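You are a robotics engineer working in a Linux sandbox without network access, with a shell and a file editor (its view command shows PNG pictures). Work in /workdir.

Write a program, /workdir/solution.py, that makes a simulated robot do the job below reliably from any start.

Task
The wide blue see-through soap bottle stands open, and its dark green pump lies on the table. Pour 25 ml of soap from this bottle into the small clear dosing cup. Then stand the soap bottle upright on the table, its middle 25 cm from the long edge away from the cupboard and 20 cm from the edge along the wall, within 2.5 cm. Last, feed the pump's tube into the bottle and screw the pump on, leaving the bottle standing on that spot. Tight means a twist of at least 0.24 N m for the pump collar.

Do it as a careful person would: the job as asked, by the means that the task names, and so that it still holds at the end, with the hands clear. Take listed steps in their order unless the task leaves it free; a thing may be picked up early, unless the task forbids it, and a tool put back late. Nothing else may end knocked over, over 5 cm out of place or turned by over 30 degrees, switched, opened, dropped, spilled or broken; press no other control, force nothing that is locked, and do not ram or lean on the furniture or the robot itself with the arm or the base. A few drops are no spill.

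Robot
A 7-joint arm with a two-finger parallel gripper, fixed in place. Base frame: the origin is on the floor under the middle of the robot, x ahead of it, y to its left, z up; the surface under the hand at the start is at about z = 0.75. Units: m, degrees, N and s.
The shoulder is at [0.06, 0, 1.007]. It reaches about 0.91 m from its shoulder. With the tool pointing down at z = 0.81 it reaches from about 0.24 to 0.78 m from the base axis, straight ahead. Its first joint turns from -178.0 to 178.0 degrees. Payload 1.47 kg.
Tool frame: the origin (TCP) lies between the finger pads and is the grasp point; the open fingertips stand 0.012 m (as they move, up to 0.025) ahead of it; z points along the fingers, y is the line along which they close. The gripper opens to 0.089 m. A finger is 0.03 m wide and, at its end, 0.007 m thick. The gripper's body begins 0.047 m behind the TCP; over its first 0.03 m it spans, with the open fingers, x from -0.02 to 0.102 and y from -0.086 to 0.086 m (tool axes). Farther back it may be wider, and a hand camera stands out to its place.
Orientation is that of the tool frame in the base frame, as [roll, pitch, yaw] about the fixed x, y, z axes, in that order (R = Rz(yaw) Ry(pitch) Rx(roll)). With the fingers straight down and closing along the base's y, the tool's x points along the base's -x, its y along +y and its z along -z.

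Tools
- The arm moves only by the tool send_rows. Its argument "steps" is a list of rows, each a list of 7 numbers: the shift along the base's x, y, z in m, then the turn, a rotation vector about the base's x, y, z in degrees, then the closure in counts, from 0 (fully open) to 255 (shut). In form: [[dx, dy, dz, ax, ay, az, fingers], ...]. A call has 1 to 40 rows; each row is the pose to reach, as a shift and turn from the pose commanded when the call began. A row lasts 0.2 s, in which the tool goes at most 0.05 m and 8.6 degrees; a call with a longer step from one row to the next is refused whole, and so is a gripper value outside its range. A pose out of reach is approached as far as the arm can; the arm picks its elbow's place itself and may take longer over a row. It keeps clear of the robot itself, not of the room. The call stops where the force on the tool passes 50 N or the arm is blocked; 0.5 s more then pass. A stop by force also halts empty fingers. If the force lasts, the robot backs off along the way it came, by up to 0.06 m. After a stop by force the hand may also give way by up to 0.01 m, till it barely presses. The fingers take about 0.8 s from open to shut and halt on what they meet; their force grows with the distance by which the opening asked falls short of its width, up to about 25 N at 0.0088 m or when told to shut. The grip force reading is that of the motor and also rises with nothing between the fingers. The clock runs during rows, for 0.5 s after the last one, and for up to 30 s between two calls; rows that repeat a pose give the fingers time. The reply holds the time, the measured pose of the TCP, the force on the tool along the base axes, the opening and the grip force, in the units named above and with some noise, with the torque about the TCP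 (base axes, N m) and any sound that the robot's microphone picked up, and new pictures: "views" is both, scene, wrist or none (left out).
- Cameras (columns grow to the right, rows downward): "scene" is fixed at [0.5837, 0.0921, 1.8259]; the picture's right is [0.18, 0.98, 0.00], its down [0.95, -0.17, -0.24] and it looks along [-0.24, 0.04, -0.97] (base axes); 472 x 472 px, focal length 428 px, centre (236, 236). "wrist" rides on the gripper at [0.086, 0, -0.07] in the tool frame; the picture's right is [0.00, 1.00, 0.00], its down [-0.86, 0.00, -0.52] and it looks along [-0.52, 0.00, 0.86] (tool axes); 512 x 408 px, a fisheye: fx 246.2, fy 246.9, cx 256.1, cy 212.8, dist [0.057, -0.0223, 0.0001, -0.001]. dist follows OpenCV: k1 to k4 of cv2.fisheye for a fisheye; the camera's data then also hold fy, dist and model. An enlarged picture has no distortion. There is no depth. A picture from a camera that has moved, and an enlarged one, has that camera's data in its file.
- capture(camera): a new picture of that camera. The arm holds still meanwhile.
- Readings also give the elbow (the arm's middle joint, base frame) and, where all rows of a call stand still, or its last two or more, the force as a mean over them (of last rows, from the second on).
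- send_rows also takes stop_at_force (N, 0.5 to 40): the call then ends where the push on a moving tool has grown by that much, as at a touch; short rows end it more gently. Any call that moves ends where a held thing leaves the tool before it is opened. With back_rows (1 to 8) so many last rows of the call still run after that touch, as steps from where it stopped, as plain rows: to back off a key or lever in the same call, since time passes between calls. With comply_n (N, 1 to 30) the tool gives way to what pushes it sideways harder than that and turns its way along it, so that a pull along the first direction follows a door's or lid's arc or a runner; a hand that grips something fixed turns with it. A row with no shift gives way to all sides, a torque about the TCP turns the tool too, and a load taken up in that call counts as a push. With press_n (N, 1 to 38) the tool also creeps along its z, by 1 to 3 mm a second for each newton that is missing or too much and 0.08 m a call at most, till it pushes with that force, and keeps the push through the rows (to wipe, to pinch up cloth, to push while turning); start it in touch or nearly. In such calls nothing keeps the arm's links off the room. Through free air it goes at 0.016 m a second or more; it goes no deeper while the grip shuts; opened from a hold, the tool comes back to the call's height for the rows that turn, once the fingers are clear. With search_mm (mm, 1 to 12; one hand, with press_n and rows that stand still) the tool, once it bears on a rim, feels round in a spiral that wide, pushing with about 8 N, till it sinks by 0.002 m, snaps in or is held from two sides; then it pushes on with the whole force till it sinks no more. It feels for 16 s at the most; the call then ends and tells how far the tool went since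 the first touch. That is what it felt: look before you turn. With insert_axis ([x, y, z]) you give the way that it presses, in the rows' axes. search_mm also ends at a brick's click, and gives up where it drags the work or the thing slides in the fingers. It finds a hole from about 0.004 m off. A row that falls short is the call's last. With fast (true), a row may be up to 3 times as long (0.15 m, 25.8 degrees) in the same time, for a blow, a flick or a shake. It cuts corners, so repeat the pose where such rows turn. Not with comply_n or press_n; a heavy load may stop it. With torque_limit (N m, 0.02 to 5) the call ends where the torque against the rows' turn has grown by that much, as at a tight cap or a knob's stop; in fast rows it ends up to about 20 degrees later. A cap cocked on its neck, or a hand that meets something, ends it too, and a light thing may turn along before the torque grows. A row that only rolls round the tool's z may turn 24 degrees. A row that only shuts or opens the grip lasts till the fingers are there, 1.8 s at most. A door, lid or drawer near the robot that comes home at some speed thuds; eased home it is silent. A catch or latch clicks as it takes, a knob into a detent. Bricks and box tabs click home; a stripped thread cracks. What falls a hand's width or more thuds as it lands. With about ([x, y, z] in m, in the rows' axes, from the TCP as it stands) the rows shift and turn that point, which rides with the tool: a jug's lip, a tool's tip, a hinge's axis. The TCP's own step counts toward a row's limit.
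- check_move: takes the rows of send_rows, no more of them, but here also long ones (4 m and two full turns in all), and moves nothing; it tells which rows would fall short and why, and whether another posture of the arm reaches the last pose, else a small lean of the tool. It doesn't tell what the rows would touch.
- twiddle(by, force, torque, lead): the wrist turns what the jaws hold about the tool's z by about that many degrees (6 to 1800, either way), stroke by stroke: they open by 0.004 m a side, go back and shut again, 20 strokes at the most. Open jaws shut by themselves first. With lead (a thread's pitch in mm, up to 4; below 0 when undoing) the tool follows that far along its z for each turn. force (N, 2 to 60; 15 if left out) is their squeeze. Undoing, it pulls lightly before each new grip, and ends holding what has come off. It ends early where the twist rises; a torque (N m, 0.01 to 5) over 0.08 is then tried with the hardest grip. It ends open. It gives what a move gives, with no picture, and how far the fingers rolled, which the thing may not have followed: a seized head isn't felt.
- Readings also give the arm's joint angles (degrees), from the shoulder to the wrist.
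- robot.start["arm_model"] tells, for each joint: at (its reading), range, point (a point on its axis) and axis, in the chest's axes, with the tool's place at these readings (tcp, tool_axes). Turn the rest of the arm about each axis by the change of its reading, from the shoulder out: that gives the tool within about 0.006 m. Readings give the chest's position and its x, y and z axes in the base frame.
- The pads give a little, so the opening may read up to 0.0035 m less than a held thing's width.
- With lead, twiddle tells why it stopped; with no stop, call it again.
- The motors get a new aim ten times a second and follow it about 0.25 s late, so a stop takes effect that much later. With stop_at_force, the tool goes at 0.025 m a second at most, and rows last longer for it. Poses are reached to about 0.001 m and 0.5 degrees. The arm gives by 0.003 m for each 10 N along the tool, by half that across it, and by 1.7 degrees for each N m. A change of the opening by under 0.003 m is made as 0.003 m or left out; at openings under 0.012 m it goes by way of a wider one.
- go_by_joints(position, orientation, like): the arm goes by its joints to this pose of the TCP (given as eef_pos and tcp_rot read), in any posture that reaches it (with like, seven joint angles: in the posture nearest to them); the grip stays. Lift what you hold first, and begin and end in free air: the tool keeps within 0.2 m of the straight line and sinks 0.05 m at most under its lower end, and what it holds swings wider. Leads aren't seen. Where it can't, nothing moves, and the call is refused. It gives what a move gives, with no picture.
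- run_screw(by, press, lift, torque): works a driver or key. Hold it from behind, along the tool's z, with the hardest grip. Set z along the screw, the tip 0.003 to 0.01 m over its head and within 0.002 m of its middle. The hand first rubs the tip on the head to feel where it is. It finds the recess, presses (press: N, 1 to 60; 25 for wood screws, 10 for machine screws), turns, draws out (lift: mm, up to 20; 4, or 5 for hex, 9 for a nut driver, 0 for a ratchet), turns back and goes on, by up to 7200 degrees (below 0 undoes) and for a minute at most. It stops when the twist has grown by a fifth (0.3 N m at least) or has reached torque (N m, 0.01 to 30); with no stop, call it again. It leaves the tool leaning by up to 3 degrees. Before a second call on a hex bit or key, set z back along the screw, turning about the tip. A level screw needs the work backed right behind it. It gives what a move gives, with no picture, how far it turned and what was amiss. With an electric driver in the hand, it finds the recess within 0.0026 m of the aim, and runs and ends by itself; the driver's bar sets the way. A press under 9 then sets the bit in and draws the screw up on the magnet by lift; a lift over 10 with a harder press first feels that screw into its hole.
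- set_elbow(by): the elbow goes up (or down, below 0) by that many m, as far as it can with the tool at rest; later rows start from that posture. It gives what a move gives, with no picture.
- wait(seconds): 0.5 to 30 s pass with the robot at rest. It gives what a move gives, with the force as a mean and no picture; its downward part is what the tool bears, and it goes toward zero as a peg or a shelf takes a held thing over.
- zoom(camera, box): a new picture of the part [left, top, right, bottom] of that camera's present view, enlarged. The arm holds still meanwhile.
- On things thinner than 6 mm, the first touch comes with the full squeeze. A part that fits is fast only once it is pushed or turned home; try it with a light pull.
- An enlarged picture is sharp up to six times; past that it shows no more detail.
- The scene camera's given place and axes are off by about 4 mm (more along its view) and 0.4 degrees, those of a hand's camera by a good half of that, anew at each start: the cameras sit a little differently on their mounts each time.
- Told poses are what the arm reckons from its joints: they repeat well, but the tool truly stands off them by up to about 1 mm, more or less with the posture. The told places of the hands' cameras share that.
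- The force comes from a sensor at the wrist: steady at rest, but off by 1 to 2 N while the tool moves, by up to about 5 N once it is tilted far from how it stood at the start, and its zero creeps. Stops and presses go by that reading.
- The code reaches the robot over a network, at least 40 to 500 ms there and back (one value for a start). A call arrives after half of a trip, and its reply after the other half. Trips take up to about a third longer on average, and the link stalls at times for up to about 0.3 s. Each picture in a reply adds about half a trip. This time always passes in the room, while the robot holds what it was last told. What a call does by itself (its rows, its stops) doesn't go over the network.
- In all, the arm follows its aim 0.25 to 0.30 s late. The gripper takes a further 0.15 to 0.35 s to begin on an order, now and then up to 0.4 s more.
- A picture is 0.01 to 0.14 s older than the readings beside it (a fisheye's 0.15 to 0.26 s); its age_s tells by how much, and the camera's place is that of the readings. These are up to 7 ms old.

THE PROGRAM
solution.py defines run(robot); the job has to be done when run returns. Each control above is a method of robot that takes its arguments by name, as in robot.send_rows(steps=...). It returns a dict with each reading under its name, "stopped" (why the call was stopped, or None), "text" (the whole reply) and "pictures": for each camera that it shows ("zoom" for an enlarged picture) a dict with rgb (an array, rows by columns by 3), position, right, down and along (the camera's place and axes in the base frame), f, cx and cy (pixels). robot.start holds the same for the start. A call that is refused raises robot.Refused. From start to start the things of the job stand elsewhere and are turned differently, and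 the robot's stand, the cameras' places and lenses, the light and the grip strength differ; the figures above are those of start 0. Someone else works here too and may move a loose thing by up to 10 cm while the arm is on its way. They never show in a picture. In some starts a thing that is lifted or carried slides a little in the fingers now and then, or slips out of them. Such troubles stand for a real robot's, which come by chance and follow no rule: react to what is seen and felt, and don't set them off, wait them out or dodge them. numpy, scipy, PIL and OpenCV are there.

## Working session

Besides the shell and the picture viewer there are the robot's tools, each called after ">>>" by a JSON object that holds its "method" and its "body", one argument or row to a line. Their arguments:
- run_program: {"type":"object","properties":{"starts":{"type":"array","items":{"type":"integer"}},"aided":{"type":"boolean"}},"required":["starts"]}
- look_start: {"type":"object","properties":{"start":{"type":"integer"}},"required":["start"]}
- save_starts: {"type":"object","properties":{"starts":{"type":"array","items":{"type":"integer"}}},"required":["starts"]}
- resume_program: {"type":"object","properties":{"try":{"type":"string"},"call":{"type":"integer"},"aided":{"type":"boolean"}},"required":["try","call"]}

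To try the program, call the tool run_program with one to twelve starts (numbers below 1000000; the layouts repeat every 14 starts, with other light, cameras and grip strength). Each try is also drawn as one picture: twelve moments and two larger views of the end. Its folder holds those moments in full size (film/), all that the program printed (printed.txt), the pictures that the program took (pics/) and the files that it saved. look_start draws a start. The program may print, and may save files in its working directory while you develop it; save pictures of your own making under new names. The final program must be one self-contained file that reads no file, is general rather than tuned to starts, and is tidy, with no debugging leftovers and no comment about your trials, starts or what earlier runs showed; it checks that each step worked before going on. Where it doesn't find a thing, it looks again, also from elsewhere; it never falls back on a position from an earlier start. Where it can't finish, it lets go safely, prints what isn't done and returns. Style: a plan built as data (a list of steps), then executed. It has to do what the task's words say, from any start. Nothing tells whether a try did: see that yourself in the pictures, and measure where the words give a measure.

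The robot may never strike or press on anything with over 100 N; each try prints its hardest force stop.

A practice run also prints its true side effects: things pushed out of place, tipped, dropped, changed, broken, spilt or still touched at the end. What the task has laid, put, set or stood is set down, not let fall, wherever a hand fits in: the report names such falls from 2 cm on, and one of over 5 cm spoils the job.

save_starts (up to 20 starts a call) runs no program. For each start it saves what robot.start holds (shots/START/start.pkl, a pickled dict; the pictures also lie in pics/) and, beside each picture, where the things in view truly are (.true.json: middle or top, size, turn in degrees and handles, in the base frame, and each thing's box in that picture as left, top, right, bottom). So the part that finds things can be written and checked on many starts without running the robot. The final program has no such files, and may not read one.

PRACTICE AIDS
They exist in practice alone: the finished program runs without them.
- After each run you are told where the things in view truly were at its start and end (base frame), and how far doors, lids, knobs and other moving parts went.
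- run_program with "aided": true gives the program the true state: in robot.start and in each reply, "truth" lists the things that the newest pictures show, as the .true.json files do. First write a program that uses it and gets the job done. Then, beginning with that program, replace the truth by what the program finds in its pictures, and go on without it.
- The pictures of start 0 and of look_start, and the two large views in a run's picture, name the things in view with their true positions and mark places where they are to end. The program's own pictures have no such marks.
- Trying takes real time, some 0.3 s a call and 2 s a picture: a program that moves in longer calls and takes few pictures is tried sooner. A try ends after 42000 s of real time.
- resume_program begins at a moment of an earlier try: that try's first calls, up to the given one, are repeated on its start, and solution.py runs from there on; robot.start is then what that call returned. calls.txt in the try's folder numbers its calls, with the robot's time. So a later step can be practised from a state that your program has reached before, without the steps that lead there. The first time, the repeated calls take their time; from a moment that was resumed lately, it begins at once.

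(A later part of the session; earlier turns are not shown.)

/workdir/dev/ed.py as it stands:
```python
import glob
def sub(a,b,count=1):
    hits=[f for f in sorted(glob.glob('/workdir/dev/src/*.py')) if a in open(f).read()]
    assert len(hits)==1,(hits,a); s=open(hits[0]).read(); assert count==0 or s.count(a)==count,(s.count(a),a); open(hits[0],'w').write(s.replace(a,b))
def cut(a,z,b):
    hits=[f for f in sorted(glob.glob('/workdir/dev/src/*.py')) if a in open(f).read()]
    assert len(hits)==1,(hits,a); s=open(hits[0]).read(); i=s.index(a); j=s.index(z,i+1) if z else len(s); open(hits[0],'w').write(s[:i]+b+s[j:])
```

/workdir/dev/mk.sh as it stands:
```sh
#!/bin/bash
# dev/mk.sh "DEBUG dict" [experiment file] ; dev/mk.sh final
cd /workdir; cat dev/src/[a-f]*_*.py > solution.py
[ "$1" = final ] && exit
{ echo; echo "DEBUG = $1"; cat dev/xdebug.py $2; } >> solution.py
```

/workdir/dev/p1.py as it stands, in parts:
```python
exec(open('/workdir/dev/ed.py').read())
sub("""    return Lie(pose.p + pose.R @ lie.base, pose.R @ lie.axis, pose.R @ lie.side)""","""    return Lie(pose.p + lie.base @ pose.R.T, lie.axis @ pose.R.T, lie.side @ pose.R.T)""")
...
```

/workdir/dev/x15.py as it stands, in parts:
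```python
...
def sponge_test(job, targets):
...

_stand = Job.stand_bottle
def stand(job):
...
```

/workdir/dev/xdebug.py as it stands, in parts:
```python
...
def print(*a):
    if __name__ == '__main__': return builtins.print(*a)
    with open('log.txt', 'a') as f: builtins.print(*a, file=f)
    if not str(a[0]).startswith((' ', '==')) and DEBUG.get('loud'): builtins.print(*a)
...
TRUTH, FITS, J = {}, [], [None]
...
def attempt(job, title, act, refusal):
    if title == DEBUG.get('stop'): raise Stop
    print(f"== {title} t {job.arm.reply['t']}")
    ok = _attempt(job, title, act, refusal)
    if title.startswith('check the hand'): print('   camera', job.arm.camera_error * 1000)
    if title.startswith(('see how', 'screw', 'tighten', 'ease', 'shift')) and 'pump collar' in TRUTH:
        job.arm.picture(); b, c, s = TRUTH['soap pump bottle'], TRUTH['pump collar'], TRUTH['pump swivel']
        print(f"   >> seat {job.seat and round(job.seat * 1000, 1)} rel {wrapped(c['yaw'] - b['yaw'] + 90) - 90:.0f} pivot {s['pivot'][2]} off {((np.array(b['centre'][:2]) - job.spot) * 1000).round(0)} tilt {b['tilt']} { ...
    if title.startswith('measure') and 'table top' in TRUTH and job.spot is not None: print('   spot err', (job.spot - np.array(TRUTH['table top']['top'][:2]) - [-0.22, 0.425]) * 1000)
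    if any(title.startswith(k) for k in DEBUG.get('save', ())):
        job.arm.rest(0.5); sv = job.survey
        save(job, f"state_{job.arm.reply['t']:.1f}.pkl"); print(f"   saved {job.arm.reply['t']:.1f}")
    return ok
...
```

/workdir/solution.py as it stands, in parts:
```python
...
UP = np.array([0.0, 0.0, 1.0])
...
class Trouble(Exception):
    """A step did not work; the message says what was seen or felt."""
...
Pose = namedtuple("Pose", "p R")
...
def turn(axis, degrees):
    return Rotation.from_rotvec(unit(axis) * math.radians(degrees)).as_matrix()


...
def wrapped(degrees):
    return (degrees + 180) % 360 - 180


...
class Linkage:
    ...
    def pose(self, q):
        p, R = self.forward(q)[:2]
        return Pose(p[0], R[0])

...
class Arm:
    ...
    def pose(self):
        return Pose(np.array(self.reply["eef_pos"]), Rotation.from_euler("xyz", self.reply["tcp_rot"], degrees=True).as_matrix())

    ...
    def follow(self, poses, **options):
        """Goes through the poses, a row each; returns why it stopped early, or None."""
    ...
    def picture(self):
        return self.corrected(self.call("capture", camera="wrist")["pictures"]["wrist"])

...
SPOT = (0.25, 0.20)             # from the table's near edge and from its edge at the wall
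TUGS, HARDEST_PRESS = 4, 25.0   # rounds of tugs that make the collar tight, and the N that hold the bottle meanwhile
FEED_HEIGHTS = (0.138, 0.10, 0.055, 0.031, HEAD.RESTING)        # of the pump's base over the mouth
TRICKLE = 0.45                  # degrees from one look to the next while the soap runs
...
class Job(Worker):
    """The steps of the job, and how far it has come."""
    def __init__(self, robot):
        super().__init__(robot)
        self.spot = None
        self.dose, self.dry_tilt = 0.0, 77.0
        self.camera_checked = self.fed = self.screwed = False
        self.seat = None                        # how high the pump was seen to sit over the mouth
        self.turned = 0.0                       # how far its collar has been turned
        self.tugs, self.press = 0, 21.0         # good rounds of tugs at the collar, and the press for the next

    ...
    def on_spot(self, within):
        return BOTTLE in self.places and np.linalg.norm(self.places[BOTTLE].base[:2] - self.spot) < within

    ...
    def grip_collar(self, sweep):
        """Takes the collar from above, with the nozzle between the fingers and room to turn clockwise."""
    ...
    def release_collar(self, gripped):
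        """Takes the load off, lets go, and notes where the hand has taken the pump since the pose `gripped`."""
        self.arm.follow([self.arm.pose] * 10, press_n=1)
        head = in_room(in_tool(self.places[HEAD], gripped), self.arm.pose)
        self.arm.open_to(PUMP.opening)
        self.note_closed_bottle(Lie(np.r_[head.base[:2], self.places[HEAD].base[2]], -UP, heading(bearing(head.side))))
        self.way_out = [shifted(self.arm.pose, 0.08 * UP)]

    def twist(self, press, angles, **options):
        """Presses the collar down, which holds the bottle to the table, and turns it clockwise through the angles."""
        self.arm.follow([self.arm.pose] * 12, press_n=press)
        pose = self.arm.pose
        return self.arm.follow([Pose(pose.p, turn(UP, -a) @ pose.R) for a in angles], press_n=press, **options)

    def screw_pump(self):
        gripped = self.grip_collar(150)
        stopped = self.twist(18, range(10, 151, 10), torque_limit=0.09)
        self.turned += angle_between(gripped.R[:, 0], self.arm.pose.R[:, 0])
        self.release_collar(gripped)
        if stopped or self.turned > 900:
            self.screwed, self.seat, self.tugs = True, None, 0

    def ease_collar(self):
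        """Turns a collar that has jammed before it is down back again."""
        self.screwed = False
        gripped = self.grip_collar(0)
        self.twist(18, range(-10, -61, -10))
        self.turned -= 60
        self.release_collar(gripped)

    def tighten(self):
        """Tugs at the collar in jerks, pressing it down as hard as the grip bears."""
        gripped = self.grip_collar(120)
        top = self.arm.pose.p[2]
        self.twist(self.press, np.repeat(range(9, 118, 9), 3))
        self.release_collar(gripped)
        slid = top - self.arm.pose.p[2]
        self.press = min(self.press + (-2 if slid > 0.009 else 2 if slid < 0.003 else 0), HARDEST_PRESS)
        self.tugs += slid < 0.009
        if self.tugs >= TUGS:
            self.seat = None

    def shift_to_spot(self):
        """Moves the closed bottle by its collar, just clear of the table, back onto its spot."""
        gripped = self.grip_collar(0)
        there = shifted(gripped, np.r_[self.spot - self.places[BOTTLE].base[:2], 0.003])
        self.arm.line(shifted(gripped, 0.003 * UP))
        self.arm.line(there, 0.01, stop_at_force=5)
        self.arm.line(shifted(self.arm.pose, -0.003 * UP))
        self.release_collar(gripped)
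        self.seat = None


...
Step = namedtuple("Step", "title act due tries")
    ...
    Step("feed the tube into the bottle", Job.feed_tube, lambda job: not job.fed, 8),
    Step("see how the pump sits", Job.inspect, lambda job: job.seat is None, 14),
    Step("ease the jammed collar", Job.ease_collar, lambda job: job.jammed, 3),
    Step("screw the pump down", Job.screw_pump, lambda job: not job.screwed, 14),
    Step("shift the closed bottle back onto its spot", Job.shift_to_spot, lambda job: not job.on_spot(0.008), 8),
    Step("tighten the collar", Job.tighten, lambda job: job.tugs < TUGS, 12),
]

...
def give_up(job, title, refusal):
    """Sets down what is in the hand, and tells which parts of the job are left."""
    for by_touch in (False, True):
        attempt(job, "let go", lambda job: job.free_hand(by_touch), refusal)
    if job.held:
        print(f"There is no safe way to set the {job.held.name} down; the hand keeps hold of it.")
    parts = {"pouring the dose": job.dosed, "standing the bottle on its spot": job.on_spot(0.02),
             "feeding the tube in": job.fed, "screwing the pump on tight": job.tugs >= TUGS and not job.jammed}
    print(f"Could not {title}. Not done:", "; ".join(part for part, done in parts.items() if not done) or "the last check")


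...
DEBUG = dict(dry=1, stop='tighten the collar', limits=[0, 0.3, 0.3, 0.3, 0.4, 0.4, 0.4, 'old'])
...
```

```bash
cd /workdir; cat > /tmp/e.py <<'EOF'
exec(open('dev/ed.py').read())
sub("""TUGS, HARDEST_PRESS = 4, 25.0   # rounds of tugs that make the collar tight, and the N that hold the bottle meanwhile
""", """TIGHT = 0.26                    # N m that the collar has to withstand
PRESS = 18                      # N that hold the bottle to the table while the collar is turned
JERKS = (23, np.repeat(range(9, 118, 9), 3))        # a harder press, and the hand's angle in each row
SPIN = (33, range(23, 116, 23))
TUGS = [JERKS, SPIN, JERKS, SPIN, SPIN, JERKS, SPIN]
""")
sub("self.camera_checked = self.fed = self.screwed = False", "self.camera_checked = self.fed = self.screwed = self.tight = False")
sub("self.tugs, self.press = 0, 21.0         # good rounds of tugs at the collar, and the press for the next", "self.tugs = 0                           # how many of the tugs it has had")
sub("self.arm.follow([self.arm.pose] * 12, press_n=press)", "self.arm.follow([self.arm.pose] * 12, press_n=PRESS)")
sub("self.twist(18, range(10, 151, 10), torque_limit=0.09)", "self.twist(PRESS, range(10, 151, 10), torque_limit=0.09)")
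sub("self.twist(18, range(-10, -61, -10))", "self.twist(PRESS, range(-10, -61, -10))")
sub("self.screwed, self.seat, self.tugs = True, None, 0", "self.screwed, self.tight, self.seat, self.tugs = True, False, None, 0")
cut("    def tighten(self):", "    def shift_to_spot", '''    def tighten(self):
        """Tugs at the collar briskly: the table's drag on the bottle's foot draws it tight."""
        gripped = self.grip_collar(120)
        self.twist(*TUGS[self.tugs], torque_limit=2 * TIGHT)
        self.release_collar(gripped)
        self.tugs += 1

    def try_collar(self):
        """Feels whether the collar withstands the twist that counts as tight; if not, it gets the last tugs again."""
        gripped = self.grip_collar(120)
        self.tight = "torque" in (self.twist(*SPIN, torque_limit=TIGHT) or "")
        self.release_collar(gripped)
        self.seat = None
        if not self.tight:
            self.tugs -= 2
            raise Trouble("the twist did not rise far enough")

''')
sub('''    Step("tighten the collar", Job.tighten, lambda job: job.tugs < TUGS, 12),
''', '''    Step("tighten the collar", Job.tighten, lambda job: job.tugs < len(TUGS), 18),
    Step("feel whether the collar is tight", Job.try_collar, lambda job: not job.tight, 4),
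''')
sub("lambda job: not job.on_spot(0.008), 8)", "lambda job: not job.on_spot(0.008), 14)")
sub("lambda job: job.seat is None, 14)", "lambda job: job.seat is None, 28)")
sub("job.tugs >= TUGS and not job.jammed", "job.tight and not job.jammed")
EOF
python3 /tmp/e.py
sed -i 's/ press {job.press:.0f} tugs/ tugs/; s/(.see how., .screw., .tighten., .ease., .shift.)/("see how", "screw", "tighten", "ease", "shift", "feel")/' dev/xdebug.py
cat > dev/x16.py <<'EOF'
def relnow(): return wrapped(TRUTH['pump collar']['yaw'] - TRUTH['soap pump bottle']['yaw'] + 90) - 90
def fine(job):
    arm = job.arm; v = []; p0 = arm.pose; arm.picture()
    for i in range(12):
        arm.follow([Pose(p0.p, turn(UP, 0.75 * (i + 1) - 4.5) @ p0.R)] * 2); v.append(relnow())
    arm.follow([p0] * 2)
    return np.mean(v)
_twist, _release = Job.twist, Job.release_collar
ROUND = []
def twist(job, press, angles, **o):
    if job.screwed and not ROUND: ROUND.append(fine(job))
    top = job.arm.pose.p[2]; st = _twist(job, press, angles, **o)
    if job.screwed:
        g = job.arm.reply['finger_force']; job.arm.follow([job.arm.pose] * 12, press_n=1); slid = top - job.arm.pose.p[2]
        print(f"round {press} gain {ROUND[0] - fine(job):.1f} slid {slid * 1000:.0f} grip {g} {(st or '')[:60]}")
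    return st
Job.twist = twist
EOF
dev/mk.sh "dict(dry=1, fits=0)" dev/x16.py; python3 -c "import ast;ast.parse(open('solution.py').read())"
```

```text
(no output)
```

>>> {"method": "run_program", "body": {
  "starts": [103,33,48,39,105,109],
  "aided": true
}}

```text
start 103: the program ran to its end; ended at 896 s after 480 calls; force stops 0; side effects: none; picture: runs/070_start103/film.png
truly, at the start (base frame, m): soap pump bottle middle [0.665, 0.468, 0.817], turned -41.0 degrees; dosing cup middle [0.467, -0.096, 0.774], turned 68.0 degrees; table top top [0.7, -0.025, 0.75], turned 0.0 degrees
truly, at the end (base frame, m): soap pump bottle middle [0.494, 0.407, 0.817], turned -152.0 degrees; dosing cup middle [0.467, -0.096, 0.774], turned 68.0 degrees; soap pump middle [0.498, 0.406, 0.913], slid to -0.0 (shut 0.0, open 0.011); pump swivel middle [0.494, 0.407, 0.893], turned to 0.0 degrees (shut 0.0, open 360.0); pump collar middle [0.494, 0.407, 0.825], turned -4.0 degrees; white spray button middle [0.835, 0.446, 0.859], slid to -0.0 (shut 0.0, open 0.005); spray hood middle [0.835, 0.446, 0.856], turned -25.0 degrees; spray top middle [0.835, 0.446, 0.803], turned -25.0 degrees; slim spray bottle middle [0.835, 0.446, 0.795], turned -25.0 degrees; blue spray button middle [0.896, 0.436, 0.874], slid to -0.0 (shut 0.0, open 0.005); spray top middle [0.896, 0.436, 0.811], turned 20.0 degrees; tall spray bottle middle [0.896, 0.436, 0.803], turned 20.0 degrees
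truly, parts that move: soap pump slides from 0 (shut) to 11 (open) mm: -0 at the start, -0 to -0 on the way, -0 at the end; pump swivel turns from 0 (shut) to 360 (open) degrees: -0 at the start, -0 to -0 on the way, 0 at the end; white spray button slides from 0 (shut) to 5 (open) mm: -0 at the start, -0 to -0 on the way, -0 at the end; blue spray button slides from 0 (shut) to 5 (open) mm: -0 at the start, -0 to -0 on the way, -0 at the end; kitchen scale tare button slides from 0 (shut) to 2 (open) mm: -0 at the start, -0 to -0 on the way, -0 at the end

start 33: the program ran to its end; ended at 668 s after 430 calls; force stops 0; side effects: none; picture: runs/070_start33/film.png
truly, at the start (base frame, m): soap pump bottle middle [0.665, 0.468, 0.817], turned -41.0 degrees; dosing cup middle [0.467, -0.096, 0.774], turned 68.0 degrees; table top top [0.7, -0.025, 0.75], turned 0.0 degrees; pump collar middle [0.654, 0.239, 0.771], turned 0.0 degrees; soap pump middle [0.656, 0.151, 0.76], slid to -0.0 (shut 0.0, open 0.011)
truly, at the end (base frame, m): soap pump bottle middle [0.487, 0.405, 0.817], turned 179.0 degrees; table top top [0.7, -0.025, 0.75], turned 0.0 degrees; soap pump middle [0.491, 0.403, 0.913], slid to -0.0 (shut 0.0, open 0.011); pump swivel middle [0.487, 0.405, 0.893], turned to 0.0 degrees (shut 0.0, open 360.0); pump collar middle [0.487, 0.405, 0.825], turned -24.0 degrees; white spray button middle [0.835, 0.446, 0.859], slid to -0.0 (shut 0.0, open 0.005); spray top middle [0.835, 0.446, 0.803], turned -25.0 degrees; slim spray bottle middle [0.835, 0.446, 0.795], turned -25.0 degrees; tall spray bottle middle [0.896, 0.436, 0.803], turned 20.0 degrees
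truly, parts that move: soap pump slides from 0 (shut) to 11 (open) mm: -0 at the start, -0 to -0 on the way, -0 at the end; pump swivel turns from 0 (shut) to 360 (open) degrees: -0 at the start, -0 to -0 on the way, 0 at the end; white spray button slides from 0 (shut) to 5 (open) mm: -0 at the start, -0 to -0 on the way, -0 at the end; blue spray button slides from 0 (shut) to 5 (open) mm: -0 at the start, -0 to -0 on the way, -0 at the end; kitchen scale tare button slides from 0 (shut) to 2 (open) mm: -0 at the start, -0 to -0 on the way, -0 at the end

start 48: the program ran to its end; ended at 1088 s after 615 calls; force stops 0; side effects: none; picture: runs/070_start48/film.png
truly, at the start (base frame, m): soap pump bottle middle [0.41, 0.057, 0.817], turned 158.0 degrees; dosing cup middle [0.506, 0.082, 0.774], turned 87.0 degrees; table top top [0.75, -0.025, 0.75], turned 0.0 degrees; white spray button middle [0.749, 0.277, 0.859], slid to -0.0 (shut 0.0, open 0.005); spray hood middle [0.749, 0.277, 0.856], turned -25.0 degrees; spray top middle [0.749, 0.277, 0.803], turned -25.0 degrees; pump collar middle [0.704, 0.239, 0.771], turned 0.0 degrees; soap pump middle [0.706, 0.151, 0.76], slid to -0.0 (shut 0.0, open 0.011); blue spray button middle [0.811, 0.267, 0.874], slid to -0.0 (shut 0.0, open 0.005); slim spray bottle middle [0.749, 0.277, 0.795], turned -25.0 degrees; spray top middle [0.811, 0.267, 0.811], turned 20.0 degrees
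truly, at the end (base frame, m): soap pump bottle middle [0.538, 0.412, 0.817], turned 89.0 degrees; dosing cup middle [0.506, 0.082, 0.774], turned 87.0 degrees; table top top [0.75, -0.025, 0.75], turned 0.0 degrees; soap pump middle [0.542, 0.413, 0.913], slid to -0.0 (shut 0.0, open 0.011); pump swivel middle [0.538, 0.412, 0.893], turned to -0.0 degrees (shut 0.0, open 360.0); pump collar middle [0.538, 0.412, 0.825], turned 18.0 degrees; blue spray button middle [0.811, 0.267, 0.874], slid to -0.0 (shut 0.0, open 0.005); spray top middle [0.811, 0.267, 0.811], turned 20.0 degrees
truly, parts that move: white spray button slides from 0 (shut) to 5 (open) mm: -0 at the start, -0 to -0 on the way, -0 at the end; soap pump slides from 0 (shut) to 11 (open) mm: -0 at the start, -0 to -0 on the way, -0 at the end; blue spray button slides from 0 (shut) to 5 (open) mm: -0 at the start, -0 to -0 on the way, -0 at the end; pump swivel turns from 0 (shut) to 360 (open) degrees: -0 at the start, -0 to -0 on the way, -0 at the end

start 39: the program ran to its end; ended at 752 s after 437 calls; force stops 0; side effects: none; picture: runs/070_start39/film.png
truly, at the start (base frame, m): soap pump bottle middle [0.471, 0.085, 0.817], turned 4.0 degrees; dosing cup middle [0.288, -0.186, 0.774], turned -100.0 degrees; table top top [0.7, -0.025, 0.75], turned 0.0 degrees
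truly, at the end (base frame, m): soap pump bottle middle [0.484, 0.405, 0.817], turned -163.0 degrees; dosing cup middle [0.288, -0.186, 0.774], turned -100.0 degrees; table top top [0.7, -0.025, 0.75], turned 0.0 degrees; soap pump middle [0.485, 0.401, 0.913], slid to -0.0 (shut 0.0, open 0.011); pump swivel middle [0.484, 0.405, 0.893], turned to 0.0 degrees (shut 0.0, open 360.0); pump collar middle [0.484, 0.405, 0.825], turned -78.0 degrees; white spray button middle [0.699, 0.318, 0.859], slid to -0.0 (shut 0.0, open 0.005); spray hood middle [0.699, 0.318, 0.856], turned -25.0 degrees; spray top middle [0.699, 0.318, 0.803], turned -25.0 degrees; blue spray button middle [0.761, 0.308, 0.874], slid to -0.0 (shut 0.0, open 0.005); slim spray bottle middle [0.699, 0.318, 0.795], turned -25.0 degrees; spray top middle [0.761, 0.308, 0.811], turned 20.0 degrees; tall spray bottle middle [0.761, 0.308, 0.803], turned 20.0 degrees
truly, parts that move: white spray button slides from 0 (shut) to 5 (open) mm: -0 at the start, -0 to -0 on the way, -0 at the end; blue spray button slides from 0 (shut) to 5 (open) mm: -0 at the start, -0 to -0 on the way, -0 at the end; soap pump slides from 0 (shut) to 11 (open) mm: -0 at the start, -0 to -0 on the way, -0 at the end; kitchen scale tare button slides from 0 (shut) to 2 (open) mm: -0 at the start, -0 to -0 on the way, -0 at the end; pump swivel turns from 0 (shut) to 360 (open) degrees: -0 at the start, -0 to -0 on the way, 0 at the end

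start 105: the program ran to its end; ended at 953 s after 521 calls; force stops 0; side effects: none; picture: runs/070_start105/film.png
truly, at the start (base frame, m): soap pump bottle middle [0.615, 0.453, 0.817], turned 126.0 degrees; dosing cup middle [0.469, 0.05, 0.774], turned -58.0 degrees; table top top [0.7, 0.025, 0.75], turned 0.0 degrees
truly, at the end (base frame, m): soap pump bottle middle [0.485, 0.457, 0.817], turned 17.0 degrees; dosing cup middle [0.469, 0.05, 0.774], turned -58.0 degrees; soap pump middle [0.488, 0.455, 0.913], slid to -0.0 (shut 0.0, open 0.011); pump swivel middle [0.485, 0.457, 0.893], turned to 0.0 degrees (shut 0.0, open 360.0); pump collar middle [0.485, 0.457, 0.825], turned -24.0 degrees; white spray button middle [0.699, 0.582, 0.859], slid to -0.0 (shut 0.0, open 0.005); spray hood middle [0.699, 0.582, 0.856], turned -25.0 degrees; spray top middle [0.699, 0.582, 0.803], turned -25.0 degrees; blue spray button middle [0.761, 0.572, 0.874], slid to -0.0 (shut 0.0, open 0.005); spray top middle [0.761, 0.572, 0.811], turned 20.0 degrees; slim spray bottle middle [0.699, 0.582, 0.795], turned -25.0 degrees; tall spray bottle middle [0.761, 0.572, 0.803], turned 20.0 degrees
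truly, parts that move: white spray button slides from 0 (shut) to 5 (open) mm: -0 at the start, -0 to -0 on the way, -0 at the end; blue spray button slides from 0 (shut) to 5 (open) mm: -0 at the start, -0 to -0 on the way, -0 at the end; soap pump slides from 0 (shut) to 11 (open) mm: -0 at the start, -0 to -0 on the way, -0 at the end; pump swivel turns from 0 (shut) to 360 (open) degrees: -0 at the start, -0 to -0 on the way, 0 at the end

start 109: the program ran to its end; ended at 639 s after 423 calls; force stops 0; side effects: none; picture: runs/070_start109/film.png
truly, at the start (base frame, m): soap pump bottle middle [0.471, 0.085, 0.817], turned 4.0 degrees; dosing cup middle [0.288, -0.186, 0.774], turned -100.0 degrees; table top top [0.7, -0.025, 0.75], turned 0.0 degrees; bottle cap middle [0.6, -0.33, 0.831], turned -85.0 degrees; jar lid middle [0.59, -0.2, 0.779], turned 0.0 degrees; travel jar middle [0.59, -0.2, 0.766], turned 0.0 degrees; medium travel bottle middle [0.6, -0.33, 0.793], turned -85.0 degrees; bottle cap middle [0.69, -0.335, 0.831], turned -95.0 degrees; medium travel bottle middle [0.69, -0.335, 0.793], turned -95.0 degrees; sponge middle [0.72, -0.2, 0.766]
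truly, at the end (base frame, m): soap pump bottle middle [0.487, 0.407, 0.817], turned -82.0 degrees; dosing cup middle [0.288, -0.186, 0.774], turned -100.0 degrees; table top top [0.7, -0.025, 0.75], turned 0.0 degrees; soap pump middle [0.491, 0.41, 0.913], slid to -0.0 (shut 0.0, open 0.011); pump swivel middle [0.487, 0.407, 0.893], turned to 0.0 degrees (shut 0.0, open 360.0); pump collar middle [0.487, 0.407, 0.825], turned 35.0 degrees; white spray button middle [0.699, 0.318, 0.859], slid to -0.0 (shut 0.0, open 0.005); spray hood middle [0.699, 0.318, 0.856], turned -25.0 degrees; spray top middle [0.699, 0.318, 0.803], turned -25.0 degrees; blue spray button middle [0.761, 0.308, 0.874], slid to -0.0 (shut 0.0, open 0.005); slim spray bottle middle [0.699, 0.318, 0.795], turned -25.0 degrees; spray top middle [0.761, 0.308, 0.811], turned 20.0 degrees; tall spray bottle middle [0.761, 0.308, 0.803], turned 20.0 degrees
truly, parts that move: soap pump slides from 0 (shut) to 11 (open) mm: -0 at the start, -0 to -0 on the way, -0 at the end; pump swivel turns from 0 (shut) to 360 (open) degrees: -0 at the start, -0 to -0 on the way, 0 at the end; white spray button slides from 0 (shut) to 5 (open) mm: -0 at the start, -0 to -0 on the way, -0 at the end; blue spray button slides from 0 (shut) to 5 (open) mm: -0 at the start, -0 to -0 on the way, -0 at the end; kitchen scale tare button slides from 0 (shut) to 2 (open) mm: -0 at the start, -0 to -0 on the way, -0 at the end
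```

```bash
cd /workdir; for d in runs/070_start*; do echo "--- $d"; grep -v '^ \|^==' $d/log.txt | cut -c1-110; grep -c "== shift" $d/log.txt; done
```

```text
--- runs/070_start103
round 23 gain 4.6 slid 6 grip 28.5 
round 33 gain 5.1 slid 13 grip 27.5 
round 23 gain 5.8 slid 9 grip 28.3 
round 33 gain 6.4 slid 12 grip 27.5 
round 33 gain 7.2 slid 12 grip 27.6 
round 23 gain 7.0 slid 9 grip 28.3 
round 33 gain 7.6 slid 13 grip 28.3 
round 33 gain 7.7 slid 14 grip 28.2 
feel whether the collar is tight: the twist did not rise far enough
round 23 gain 7.3 slid 9 grip 27.4 
round 33 gain 8.2 slid 12 grip 28.0 
round 33 gain 7.9 slid 13 grip 27.9 stopped in row 5: the torque grew by the amount asked; the c
Done, with 25.0 ml in the cup.
0
--- runs/070_start105
round 23 gain 5.4 slid 3 grip 27.8 
round 33 gain 5.8 slid 8 grip 27.9 
round 23 gain 6.2 slid 5 grip 27.7 
round 33 gain 6.4 slid 7 grip 27.6 
round 33 gain 6.4 slid 11 grip 27.5 
round 23 gain 7.0 slid 5 grip 27.4 
round 33 gain 6.8 slid 11 grip 28.0 
round 33 gain 6.8 slid 13 grip 27.5 
feel whether the collar is tight: the twist did not rise far enough
round 23 gain 7.0 slid 6 grip 28.1 
round 33 gain 7.2 slid 10 grip 28.0 
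round 33 gain 7.6 slid 13 grip 28.0 stopped in row 5: the torque grew by the amount asked; the c
Done, with 25.0 ml in the cup.
2
--- runs/070_start109
round 23 gain 4.8 slid 13 grip 20.6 
round 33 gain 6.9 slid 13 grip 21.2 
round 23 gain 7.1 slid 13 grip 20.9 
round 33 gain 7.2 slid 14 grip 20.8 
round 33 gain 7.2 slid 13 grip 21.0 
round 23 gain 7.4 slid 13 grip 20.9 
round 33 gain 9.0 slid 14 grip 20.9 
round 33 gain 9.5 slid 13 grip 21.0 stopped in row 5: the torque grew by the amount asked; the c
Done, with 25.0 ml in the cup.
1
--- runs/070_start33
round 23 gain 6.3 slid 5 grip 21.2 
round 33 gain 6.5 slid 11 grip 21.2 
round 23 gain 6.9 slid 6 grip 20.7 
round 33 gain 7.9 slid 11 grip 20.7 
round 33 gain 8.8 slid 10 grip 20.6 
round 23 gain 9.0 slid 7 grip 20.5 
round 33 gain 9.5 slid 12 grip 20.2 
round 33 gain 9.3 slid 14 grip 21.2 stopped in row 5: the torque grew by the amount asked; the c
Done, with 25.0 ml in the cup.
2
--- runs/070_start39
round 23 gain -353.2 slid 4 grip 26.0 
round 33 gain -351.8 slid 11 grip 25.7 
round 23 gain -352.0 slid 3 grip 25.6 
round 33 gain -351.7 slid 13 grip 26.2 
round 33 gain -350.8 slid 13 grip 25.9 
round 23 gain -351.1 slid 4 grip 26.0 
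round 33 gain -350.5 slid 13 grip 25.5 
round 33 gain -350.4 slid 13 grip 26.4 stopped in row 5: the torque grew by the amount asked; the c
Done, with 25.0 ml in the cup.
2
--- runs/070_start48
round 23 gain 10.9 slid 1 grip 28.2 
round 33 gain 10.8 slid 1 grip 27.9 
round 23 gain 11.7 slid 2 grip 27.5 
round 33 gain 11.9 slid 1 grip 27.8 
round 33 gain 11.9 slid 6 grip 27.9 
round 23 gain 12.7 slid 1 grip 28.0 
round 33 gain 12.5 slid 8 grip 26.9 
round 33 gain 12.6 slid 10 grip 28.2 
feel whether the collar is tight: the twist did not rise far enough
round 23 gain 12.7 slid 1 grip 28.4 
round 33 gain 13.2 slid 2 grip 28.1 
round 33 gain 12.9 slid 11 grip 27.8 
feel whether the collar is tight: the twist did not rise far enough
round 23 gain 13.0 slid 1 grip 27.8 
round 33 gain 13.2 slid 1 grip 27.9 
round 33 gain 12.9 slid 1 grip 28.2 stopped in row 4: the torque grew by the amount asked; the c
Done, with 25.0 ml in the cup.
2
```

```bash
cd /workdir; cat > /tmp/e.py <<'EOF'
exec(open('dev/ed.py').read())
sub("SPIN = (33, range(23, 116, 23))", "SPIN = (36, range(23, 116, 23))")
sub("TUGS = [JERKS, SPIN, JERKS, SPIN, SPIN, JERKS, SPIN]", "TUGS = [JERKS, SPIN, SPIN, JERKS, SPIN, SPIN, SPIN]")
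EOF
python3 /tmp/e.py
python3 - <<'EOF'
s=open('/workdir/dev/x15.py').read()
s=s[:s.index('_stand = Job.stand_bottle')]
s+='''
_twist = Job.twist
def twist(job, press, angles, **o):
    st = _twist(job, press, angles, **o)
    if job.screwed and st: print(f"round {job.tugs} {press} grip {job.arm.reply['finger_force']} {st[:75]}")
    return st
Job.twist = twist
def experiment(job):
    DEBUG['moves'] = 0
    sponge_test(job, (0.265, 0.30, 0.33))
'''
open('/workdir/dev/x17.py','w').write(s)
EOF
dev/mk.sh "dict(dry=1, fits=0, after=1)" dev/x17.py; python3 -c "import ast;ast.parse(open('solution.py').read())"
```

```text
(no output)
```

>>> {"method": "run_program", "body": {
  "starts": [103,105,48,33],
  "aided": true
}}

```text
start 103: the program ran to its end; ended at 880 s after 487 calls; force stops 0; side effects: soap bottle/cap is still touched; picture: runs/071_start103/film.png
truly, at the start (base frame, m): soap pump bottle middle [0.665, 0.468, 0.817], turned -41.0 degrees; dosing cup middle [0.467, -0.096, 0.774], turned 68.0 degrees; table top top [0.7, -0.025, 0.75], turned 0.0 degrees
truly, at the end (base frame, m): soap pump bottle middle [0.692, -0.2, 0.89], turned -139.0 degrees; dosing cup middle [0.467, -0.096, 0.774], turned 68.0 degrees; table top top [0.7, -0.025, 0.75], turned 0.0 degrees; pump swivel middle [0.725, -0.197, 0.958], turned to -0.0 degrees (shut 0.0, open 360.0); soap pump middle [0.737, -0.196, 0.975], slid to -0.0 (shut 0.0, open 0.011); pump collar middle [0.695, -0.2, 0.898], turned 5.0 degrees; bottle cap middle [0.69, -0.335, 0.831], turned -95.0 degrees; sponge middle [0.713, -0.204, 0.766]; bottle cap middle [0.6, -0.33, 0.831], turned -85.0 degrees; jar lid middle [0.59, -0.2, 0.779], turned 0.0 degrees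; medium travel bottle middle [0.69, -0.335, 0.793], turned -95.0 degrees; funnel middle [0.795, -0.32, 0.787], turned 110.0 degrees; medium travel bottle middle [0.6, -0.33, 0.793], turned -85.0 degrees; mixing cup middle [0.785, -0.445, 0.8], turned 0.0 degrees; khaki cloth middle [0.997, -0.174, 0.764], its own corners [[0.858, -0.308, 0.753], [1.08, -0.386, 0.753], [1.149, -0.044, 0.753], [0.932, 0.038, 0.753]], 52% lying open; kitchen scale middle [0.64, -0.51, 0.759], turned -90.0 degrees
truly, parts that move: soap pump slides from 0 (shut) to 11 (open) mm: -0 at the start, -0 to -0 on the way, -0 at the end; pump swivel turns from 0 (shut) to 360 (open) degrees: -0 at the start, -0 to -0 on the way, -0 at the end; white spray button slides from 0 (shut) to 5 (open) mm: -0 at the start, -0 to -0 on the way, -0 at the end; blue spray button slides from 0 (shut) to 5 (open) mm: -0 at the start, -0 to -0 on the way, -0 at the end; kitchen scale tare button slides from 0 (shut) to 2 (open) mm: -0 at the start, -0 to -0 on the way, -0 at the end

start 105: the program ran to its end; ended at 974 s after 550 calls; force stops 0; side effects: none; picture: runs/071_start105/film.png
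truly, at the start (base frame, m): soap pump bottle middle [0.615, 0.453, 0.817], turned 126.0 degrees; dosing cup middle [0.469, 0.05, 0.774], turned -58.0 degrees; table top top [0.7, 0.025, 0.75], turned 0.0 degrees
truly, at the end (base frame, m): soap pump bottle middle [0.483, 0.458, 0.817], turned 18.0 degrees; dosing cup middle [0.469, 0.05, 0.774], turned -58.0 degrees; table top top [0.7, 0.025, 0.75], turned 0.0 degrees; bottle cap middle [0.69, -0.285, 0.831], turned -95.0 degrees; sponge middle [0.711, -0.148, 0.766]; bottle cap middle [0.6, -0.28, 0.831], turned -85.0 degrees; jar lid middle [0.59, -0.15, 0.779], turned 0.0 degrees; medium travel bottle middle [0.69, -0.285, 0.793], turned -95.0 degrees; travel jar middle [0.59, -0.15, 0.766], turned 0.0 degrees; funnel middle [0.795, -0.27, 0.787], turned 110.0 degrees; medium travel bottle middle [0.6, -0.28, 0.793], turned -85.0 degrees; mixing cup middle [0.785, -0.395, 0.8], turned 0.0 degrees; khaki cloth middle [0.997, -0.124, 0.764], its own corners [[0.858, -0.258, 0.753], [1.08, -0.336, 0.753], [1.149, 0.006, 0.753], [0.932, 0.088, 0.753]], 52% lying open; kitchen scale middle [0.64, -0.46, 0.759], turned -90.0 degrees; measuring jug middle [0.9, -0.48, 0.822], turned -90.0 degrees; teaspoon middle [0.985, -0.4, 0.757], turned 97.0 degrees
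truly, parts that move: white spray button slides from 0 (shut) to 5 (open) mm: -0 at the start, -0 to -0 on the way, -0 at the end; blue spray button slides from 0 (shut) to 5 (open) mm: -0 at the start, -0 to -0 on the way, -0 at the end; soap pump slides from 0 (shut) to 11 (open) mm: -0 at the start, -0 to -0 on the way, -0 at the end; pump swivel turns from 0 (shut) to 360 (open) degrees: -0 at the start, -0 to -0 on the way, -0 at the end; kitchen scale tare button slides from 0 (shut) to 2 (open) mm: -0 at the start, -0 to -0 on the way, -0 at the end

start 48: the program ran to its end; ended at 602 s after 307 calls; force stops 0; side effects: soap bottle/cap is still touched; picture: runs/071_start48/film.png
truly, at the start (base frame, m): soap pump bottle middle [0.41, 0.057, 0.817], turned 158.0 degrees; dosing cup middle [0.506, 0.082, 0.774], turned 87.0 degrees; table top top [0.75, -0.025, 0.75], turned 0.0 degrees; white spray button middle [0.749, 0.277, 0.859], slid to -0.0 (shut 0.0, open 0.005); spray hood middle [0.749, 0.277, 0.856], turned -25.0 degrees; spray top middle [0.749, 0.277, 0.803], turned -25.0 degrees; pump collar middle [0.704, 0.239, 0.771], turned 0.0 degrees; soap pump middle [0.706, 0.151, 0.76], slid to -0.0 (shut 0.0, open 0.011); blue spray button middle [0.811, 0.267, 0.874], slid to -0.0 (shut 0.0, open 0.005); slim spray bottle middle [0.749, 0.277, 0.795], turned -25.0 degrees; spray top middle [0.811, 0.267, 0.811], turned 20.0 degrees
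truly, at the end (base frame, m): soap pump bottle middle [0.533, 0.408, 0.916], turned 43.0 degrees; dosing cup middle [0.506, 0.082, 0.774], turned 87.0 degrees; table top top [0.75, -0.025, 0.75], turned 0.0 degrees; pump swivel middle [0.533, 0.408, 0.992], turned to -0.0 degrees (shut 0.0, open 360.0); soap pump middle [0.537, 0.406, 1.013], slid to -0.0 (shut 0.0, open 0.011); pump collar middle [0.533, 0.408, 0.925], turned -28.0 degrees; white spray button middle [0.749, 0.277, 0.859], slid to -0.0 (shut 0.0, open 0.005); spray hood middle [0.749, 0.277, 0.856], turned -25.0 degrees; spray top middle [0.749, 0.277, 0.803], turned -25.0 degrees; slim spray bottle middle [0.749, 0.277, 0.795], turned -25.0 degrees; blue spray button middle [0.811, 0.267, 0.874], slid to -0.0 (shut 0.0, open 0.005); spray top middle [0.811, 0.267, 0.811], turned 20.0 degrees; tall spray bottle middle [0.811, 0.267, 0.803], turned 20.0 degrees
truly, parts that move: white spray button slides from 0 (shut) to 5 (open) mm: -0 at the start, -0 to -0 on the way, -0 at the end; soap pump slides from 0 (shut) to 11 (open) mm: -0 at the start, -0 to -0 on the way, -0 at the end; blue spray button slides from 0 (shut) to 5 (open) mm: -0 at the start, -0 to -0 on the way, -0 at the end; pump swivel turns from 0 (shut) to 360 (open) degrees: -0 at the start, -0 to -0 on the way, -0 at the end

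start 33: the program ran to its end; ended at 755 s after 494 calls; force stops 0; side effects: soap bottle/cap is still touched; picture: runs/071_start33/film.png
truly, at the start (base frame, m): soap pump bottle middle [0.665, 0.468, 0.817], turned -41.0 degrees; dosing cup middle [0.467, -0.096, 0.774], turned 68.0 degrees; table top top [0.7, -0.025, 0.75], turned 0.0 degrees; pump collar middle [0.654, 0.239, 0.771], turned 0.0 degrees; soap pump middle [0.656, 0.151, 0.76], slid to -0.0 (shut 0.0, open 0.011)
truly, at the end (base frame, m): soap pump bottle middle [0.709, -0.193, 0.883], turned 173.0 degrees; dosing cup middle [0.467, -0.096, 0.774], turned 68.0 degrees; table top top [0.7, -0.025, 0.75], turned 0.0 degrees; pump swivel middle [0.72, -0.201, 0.958], turned to 0.0 degrees (shut 0.0, open 360.0); soap pump middle [0.725, -0.207, 0.977], slid to -0.0 (shut 0.0, open 0.011); pump collar middle [0.71, -0.194, 0.891], turned -45.0 degrees; bottle cap middle [0.69, -0.335, 0.831], turned -95.0 degrees; sponge middle [0.716, -0.2, 0.766]; bottle cap middle [0.6, -0.33, 0.831], turned -85.0 degrees; jar lid middle [0.59, -0.2, 0.779], turned 0.0 degrees; medium travel bottle middle [0.69, -0.335, 0.793], turned -95.0 degrees; travel jar middle [0.59, -0.2, 0.766], turned 0.0 degrees; funnel middle [0.795, -0.32, 0.787], turned 110.0 degrees; medium travel bottle middle [0.6, -0.33, 0.793], turned -85.0 degrees; mixing cup middle [0.785, -0.445, 0.8], turned 0.0 degrees; khaki cloth middle [0.997, -0.174, 0.764], its own corners [[0.858, -0.308, 0.753], [1.08, -0.386, 0.753], [1.149, -0.044, 0.753], [0.932, 0.038, 0.753]], 52% lying open
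truly, parts that move: soap pump slides from 0 (shut) to 11 (open) mm: -0 at the start, -0 to -0 on the way, -0 at the end; pump swivel turns from 0 (shut) to 360 (open) degrees: -0 at the start, -0 to -0 on the way, 0 at the end; white spray button slides from 0 (shut) to 5 (open) mm: -0 at the start, -0 to -0 on the way, -0 at the end; blue spray button slides from 0 (shut) to 5 (open) mm: -0 at the start, -0 to -0 on the way, -0 at the end; kitchen scale tare button slides from 0 (shut) to 2 (open) mm: -0 at the start, -0 to -0 on the way, -0 at the end
```

```bash
cd /workdir; for d in runs/071_start*; do echo "--- $d"; grep -v '^ \|^==' $d/log.txt | cut -c1-130; grep -c "== shift" $d/log.txt; done
```

```text
--- runs/071_start103
pick up the bottle: a move did not arrive: stopped in row 7: the held thing left the tool; the commanded pose is now the measured 
the soap bottle slipped out of the fingers
round 7 36 grip 28.0 stopped in row 5: the torque grew by the amount asked; the commanded pose i
Done, with 25.0 ml in the cup.
before -212.00 tilt 0
peak 0.27 press 22 steps 12 tilt 1 -> -212.00 tilt 3
peak 0.30 press 27 steps 26 tilt 9 -> -213.56 tilt 9
peak 0.21 press 27 steps 33 tilt 26 -> -216.12 tilt 26
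1
--- runs/071_start105
tapped 6 moved [-2.4  0.  -2.5] az 105 F [0.9, 0.7, 0.0]
round 7 36 grip 28.3 stopped in row 5: the torque grew by the amount asked; the commanded pose i
Done, with 25.0 ml in the cup.
before -45.00 tilt 0
peak 0.27 press 27 steps 34 tilt 0 -> -45.00 tilt 0
peak 0.29 press 27 steps 39 tilt 0 -> -45.00 tilt 0
peak 0.27 press 27 steps 39 tilt 0 -> -45.00 tilt 0
2
--- runs/071_start33
round 7 36 grip 20.6 stopped in row 5: the torque grew by the amount asked; the commanded pose i
Done, with 25.0 ml in the cup.
before -217.25 tilt 0
peak 0.27 press 24 steps 13 tilt 1 -> -217.12 tilt 1
peak 0.30 press 27 steps 22 tilt 6 -> -217.88 tilt 5
peak 0.32 press 27 steps 39 tilt 16 -> -218.38 tilt 10
2
--- runs/071_start48
round 7 36 grip 27.8 stopped in row 4: the torque grew by the amount asked; the commanded pose i
Done, with 25.0 ml in the cup.
no way
2
```

```bash
cd /workdir; tail -22 runs/071_start105/calls.txt | head -3; grep -n "saved" runs/071_start105/log.txt; awk '$2>850 && $2<905' runs/071_start105/calls.txt | head -24 | tr '\n' ';'; echo
cat > /tmp/e.py <<'EOF'
exec(open('dev/ed.py').read())
sub("            self.fed = self.screwed = False\n", "            self.fed = self.screwed = self.tight = False\n")
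EOF
python3 /tmp/e.py; dev/mk.sh final; python3 -m pyflakes solution.py 2>&1 | head; wc -l solution.py; diff solution.py dev/final_060.py | grep '^<' | cut -c1-170; sed -n 1,30p solution.py
```

```text
529 940.1 s send_rows
530 943.8 s send_rows
531 945.2 s send_rows
92:   saved 616.2
464 850.5 s send_rows;465 851.8 s send_rows;466 853.2 s send_rows;467 854.5 s send_rows;468 855.8 s send_rows;469 857.1 s send_rows;470 858.4 s send_rows;471 859.8 s send_rows;472 861.1 s send_rows;473 862.4 s send_rows;474 863.9 s send_rows;475 865.1 s send_rows;476 866.5 s send_rows;477 869.5 s send_rows;478 872.7 s send_rows;479 873.8 s send_rows;480 874.9 s send_rows;481 876.0 s send_rows;482 877.1 s send_rows;483 878.2 s send_rows;484 879.3 s send_rows;485 880.4 s send_rows;486 881.6 s send_rows;487 882.7 s send_rows;
python3.13: No module named pyflakes
1394 solution.py
<     TOP = np.array([(-9.4, 0), (-6, 7.2), (0, 9.4), (15, 5.4), (35, 2.9), (36, 0)]) / 1000     # half widths along the nozzle
<         """Its outline, but for the parts that lie behind its cap and nozzle."""
<         cap = np.atleast_2d(lie.base - 0.036 * lie.axis)
<         points, across, shows = super().outline(lie, eye)
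<         below, side = points - cap[:, None], np.atleast_2d(lie.side)[:, None]
<         passing = below + (eye - points) * below[..., 2:] / (points - eye)[..., 2:]      # where each ray is level with the cap
<         along, aside = (passing * side).sum(axis=-1), np.cross(side, passing)[..., 2]
<         hidden = (below[..., 2] < -0.004) & (np.abs(aside) < np.interp(along, *self.TOP.T))
<         return joined((points, across, shows & ~hidden), self.NOZZLE.outline(cap, unit(lie.side + 0.18 * lie.axis), eye))
< TIGHT = 0.26                    # N m that the collar has to withstand
< PRESS = 18                      # N that hold the bottle to the table while the collar is turned
< JERKS = (23, np.repeat(range(9, 118, 9), 3))        # a harder press, and the hand's angle in each row
< SPIN = (36, range(23, 116, 23))
< TUGS = [JERKS, SPIN, SPIN, JERKS, SPIN, SPIN, SPIN]
<         self.camera_checked = self.fed = self.screwed = self.tight = False
<         self.tugs = 0                           # how many of the tugs it has had
<             self.fed = self.screwed = self.tight = False
<         self.arm.follow([self.arm.pose] * 12, press_n=PRESS)
<         stopped = self.twist(PRESS, range(10, 151, 10), torque_limit=0.09)
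<             self.screwed, self.tight, self.seat, self.tugs = True, False, None, 0
<         self.twist(PRESS, range(-10, -61, -10))
<         """Tugs at the collar briskly: the table's drag on the bottle's foot draws it tight."""
<         self.twist(*TUGS[self.tugs], torque_limit=2 * TIGHT)
<         self.tugs += 1
< 
<     def try_collar(self):
<         """Feels whether the collar withstands the twist that counts as tight; if not, it gets the last tugs again."""
<         gripped = self.grip_collar(120)
<         self.tight = "torque" in (self.twist(*SPIN, torque_limit=TIGHT) or "")
<         self.release_collar(gripped)
<         self.seat = None
<         if not self.tight:
<             self.tugs -= 2
<             raise Trouble("the twist did not rise far enough")
<     Step("see how the pump sits", Job.inspect, lambda job: job.seat is None, 28),
<     Step("shift the closed bottle back onto its spot", Job.shift_to_spot, lambda job: not job.on_spot(0.008), 14),
<     Step("tighten the collar", Job.tighten, lambda job: job.tugs < len(TUGS), 18),
<     Step("feel whether the collar is tight", Job.try_collar, lambda job: not job.tight, 4),
<              "feeding the tube in": job.fed, "screwing the pump on tight": job.tight and not job.jammed}
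"""Dose soap into a cup, stand the bottle on its spot, and screw its pump on.

The job is the list PLAN at the end of this file. Each step looks before it acts and checks
what it did. Lengths are in metres, angles in degrees, places in the robot's base frame.
"""
import math
from collections import Counter, defaultdict, namedtuple

import cv2
import numpy as np
from scipy import ndimage
from scipy.spatial.transform import Rotation

UP = np.array([0.0, 0.0, 1.0])
TABLE_Z = 0.75


class Trouble(Exception):
    """A step did not work; the message says what was seen or felt."""


# ---------------------------------------------------------------- geometry

Pose = namedtuple("Pose", "p R")
Lie = namedtuple("Lie", "base axis side")       # where a thing is, its axis, and a direction across it


def unit(v):
    v = np.asarray(v, float)
    return v / np.linalg.norm(v, axis=-1, keepdims=True)
```

View /workdir/runs/071_start105/film.png

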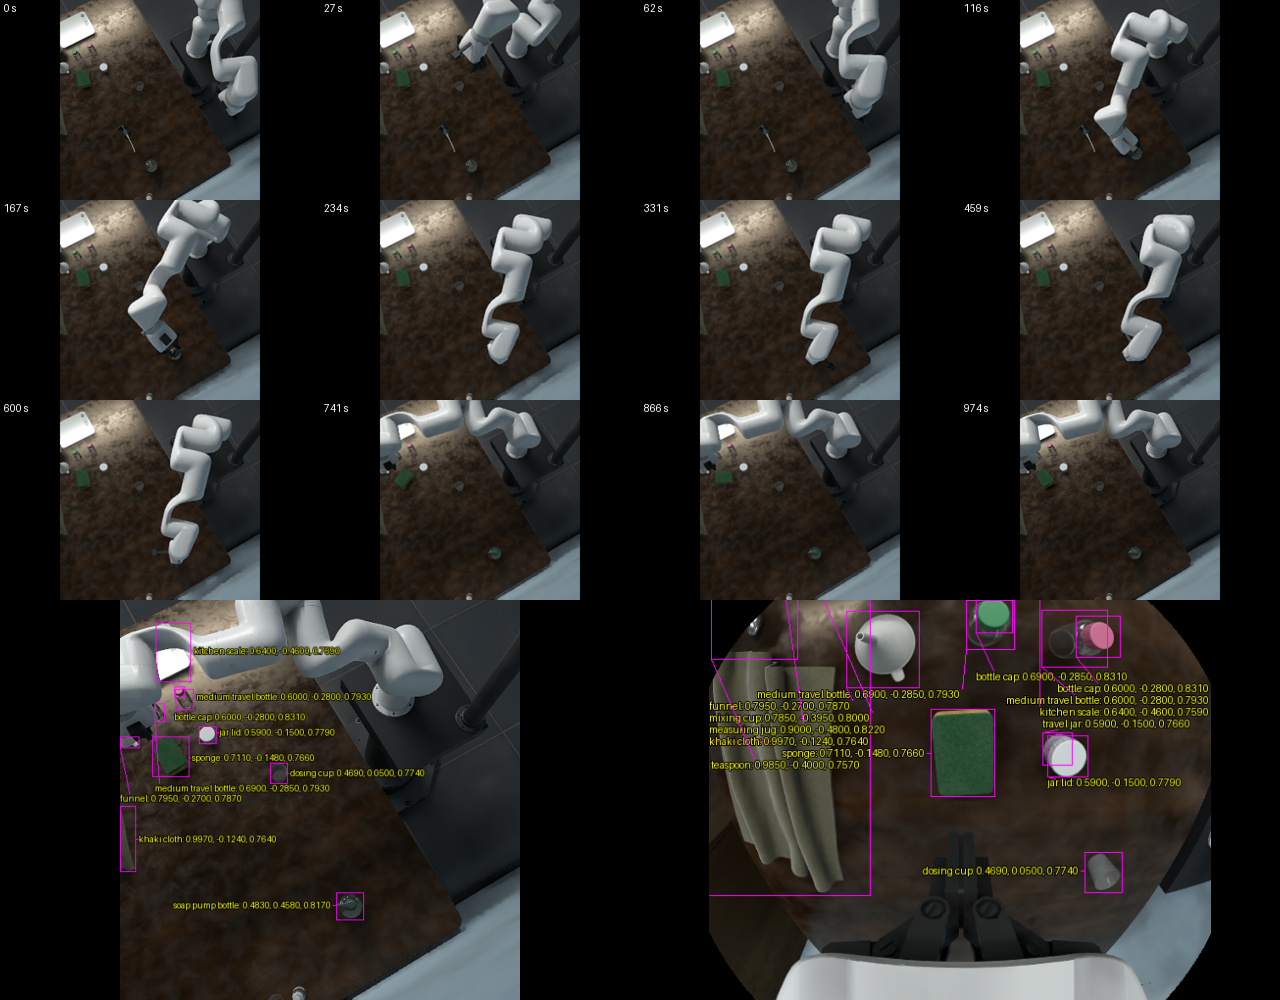

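```bash
cd /workdir; dev/mk.sh final; cp solution.py dev/final_072.py; rm -rf dev/src_072; cp -r dev/src dev/src_072; grep -c "DEBUG\|open(" solution.py
```

```text
0
```

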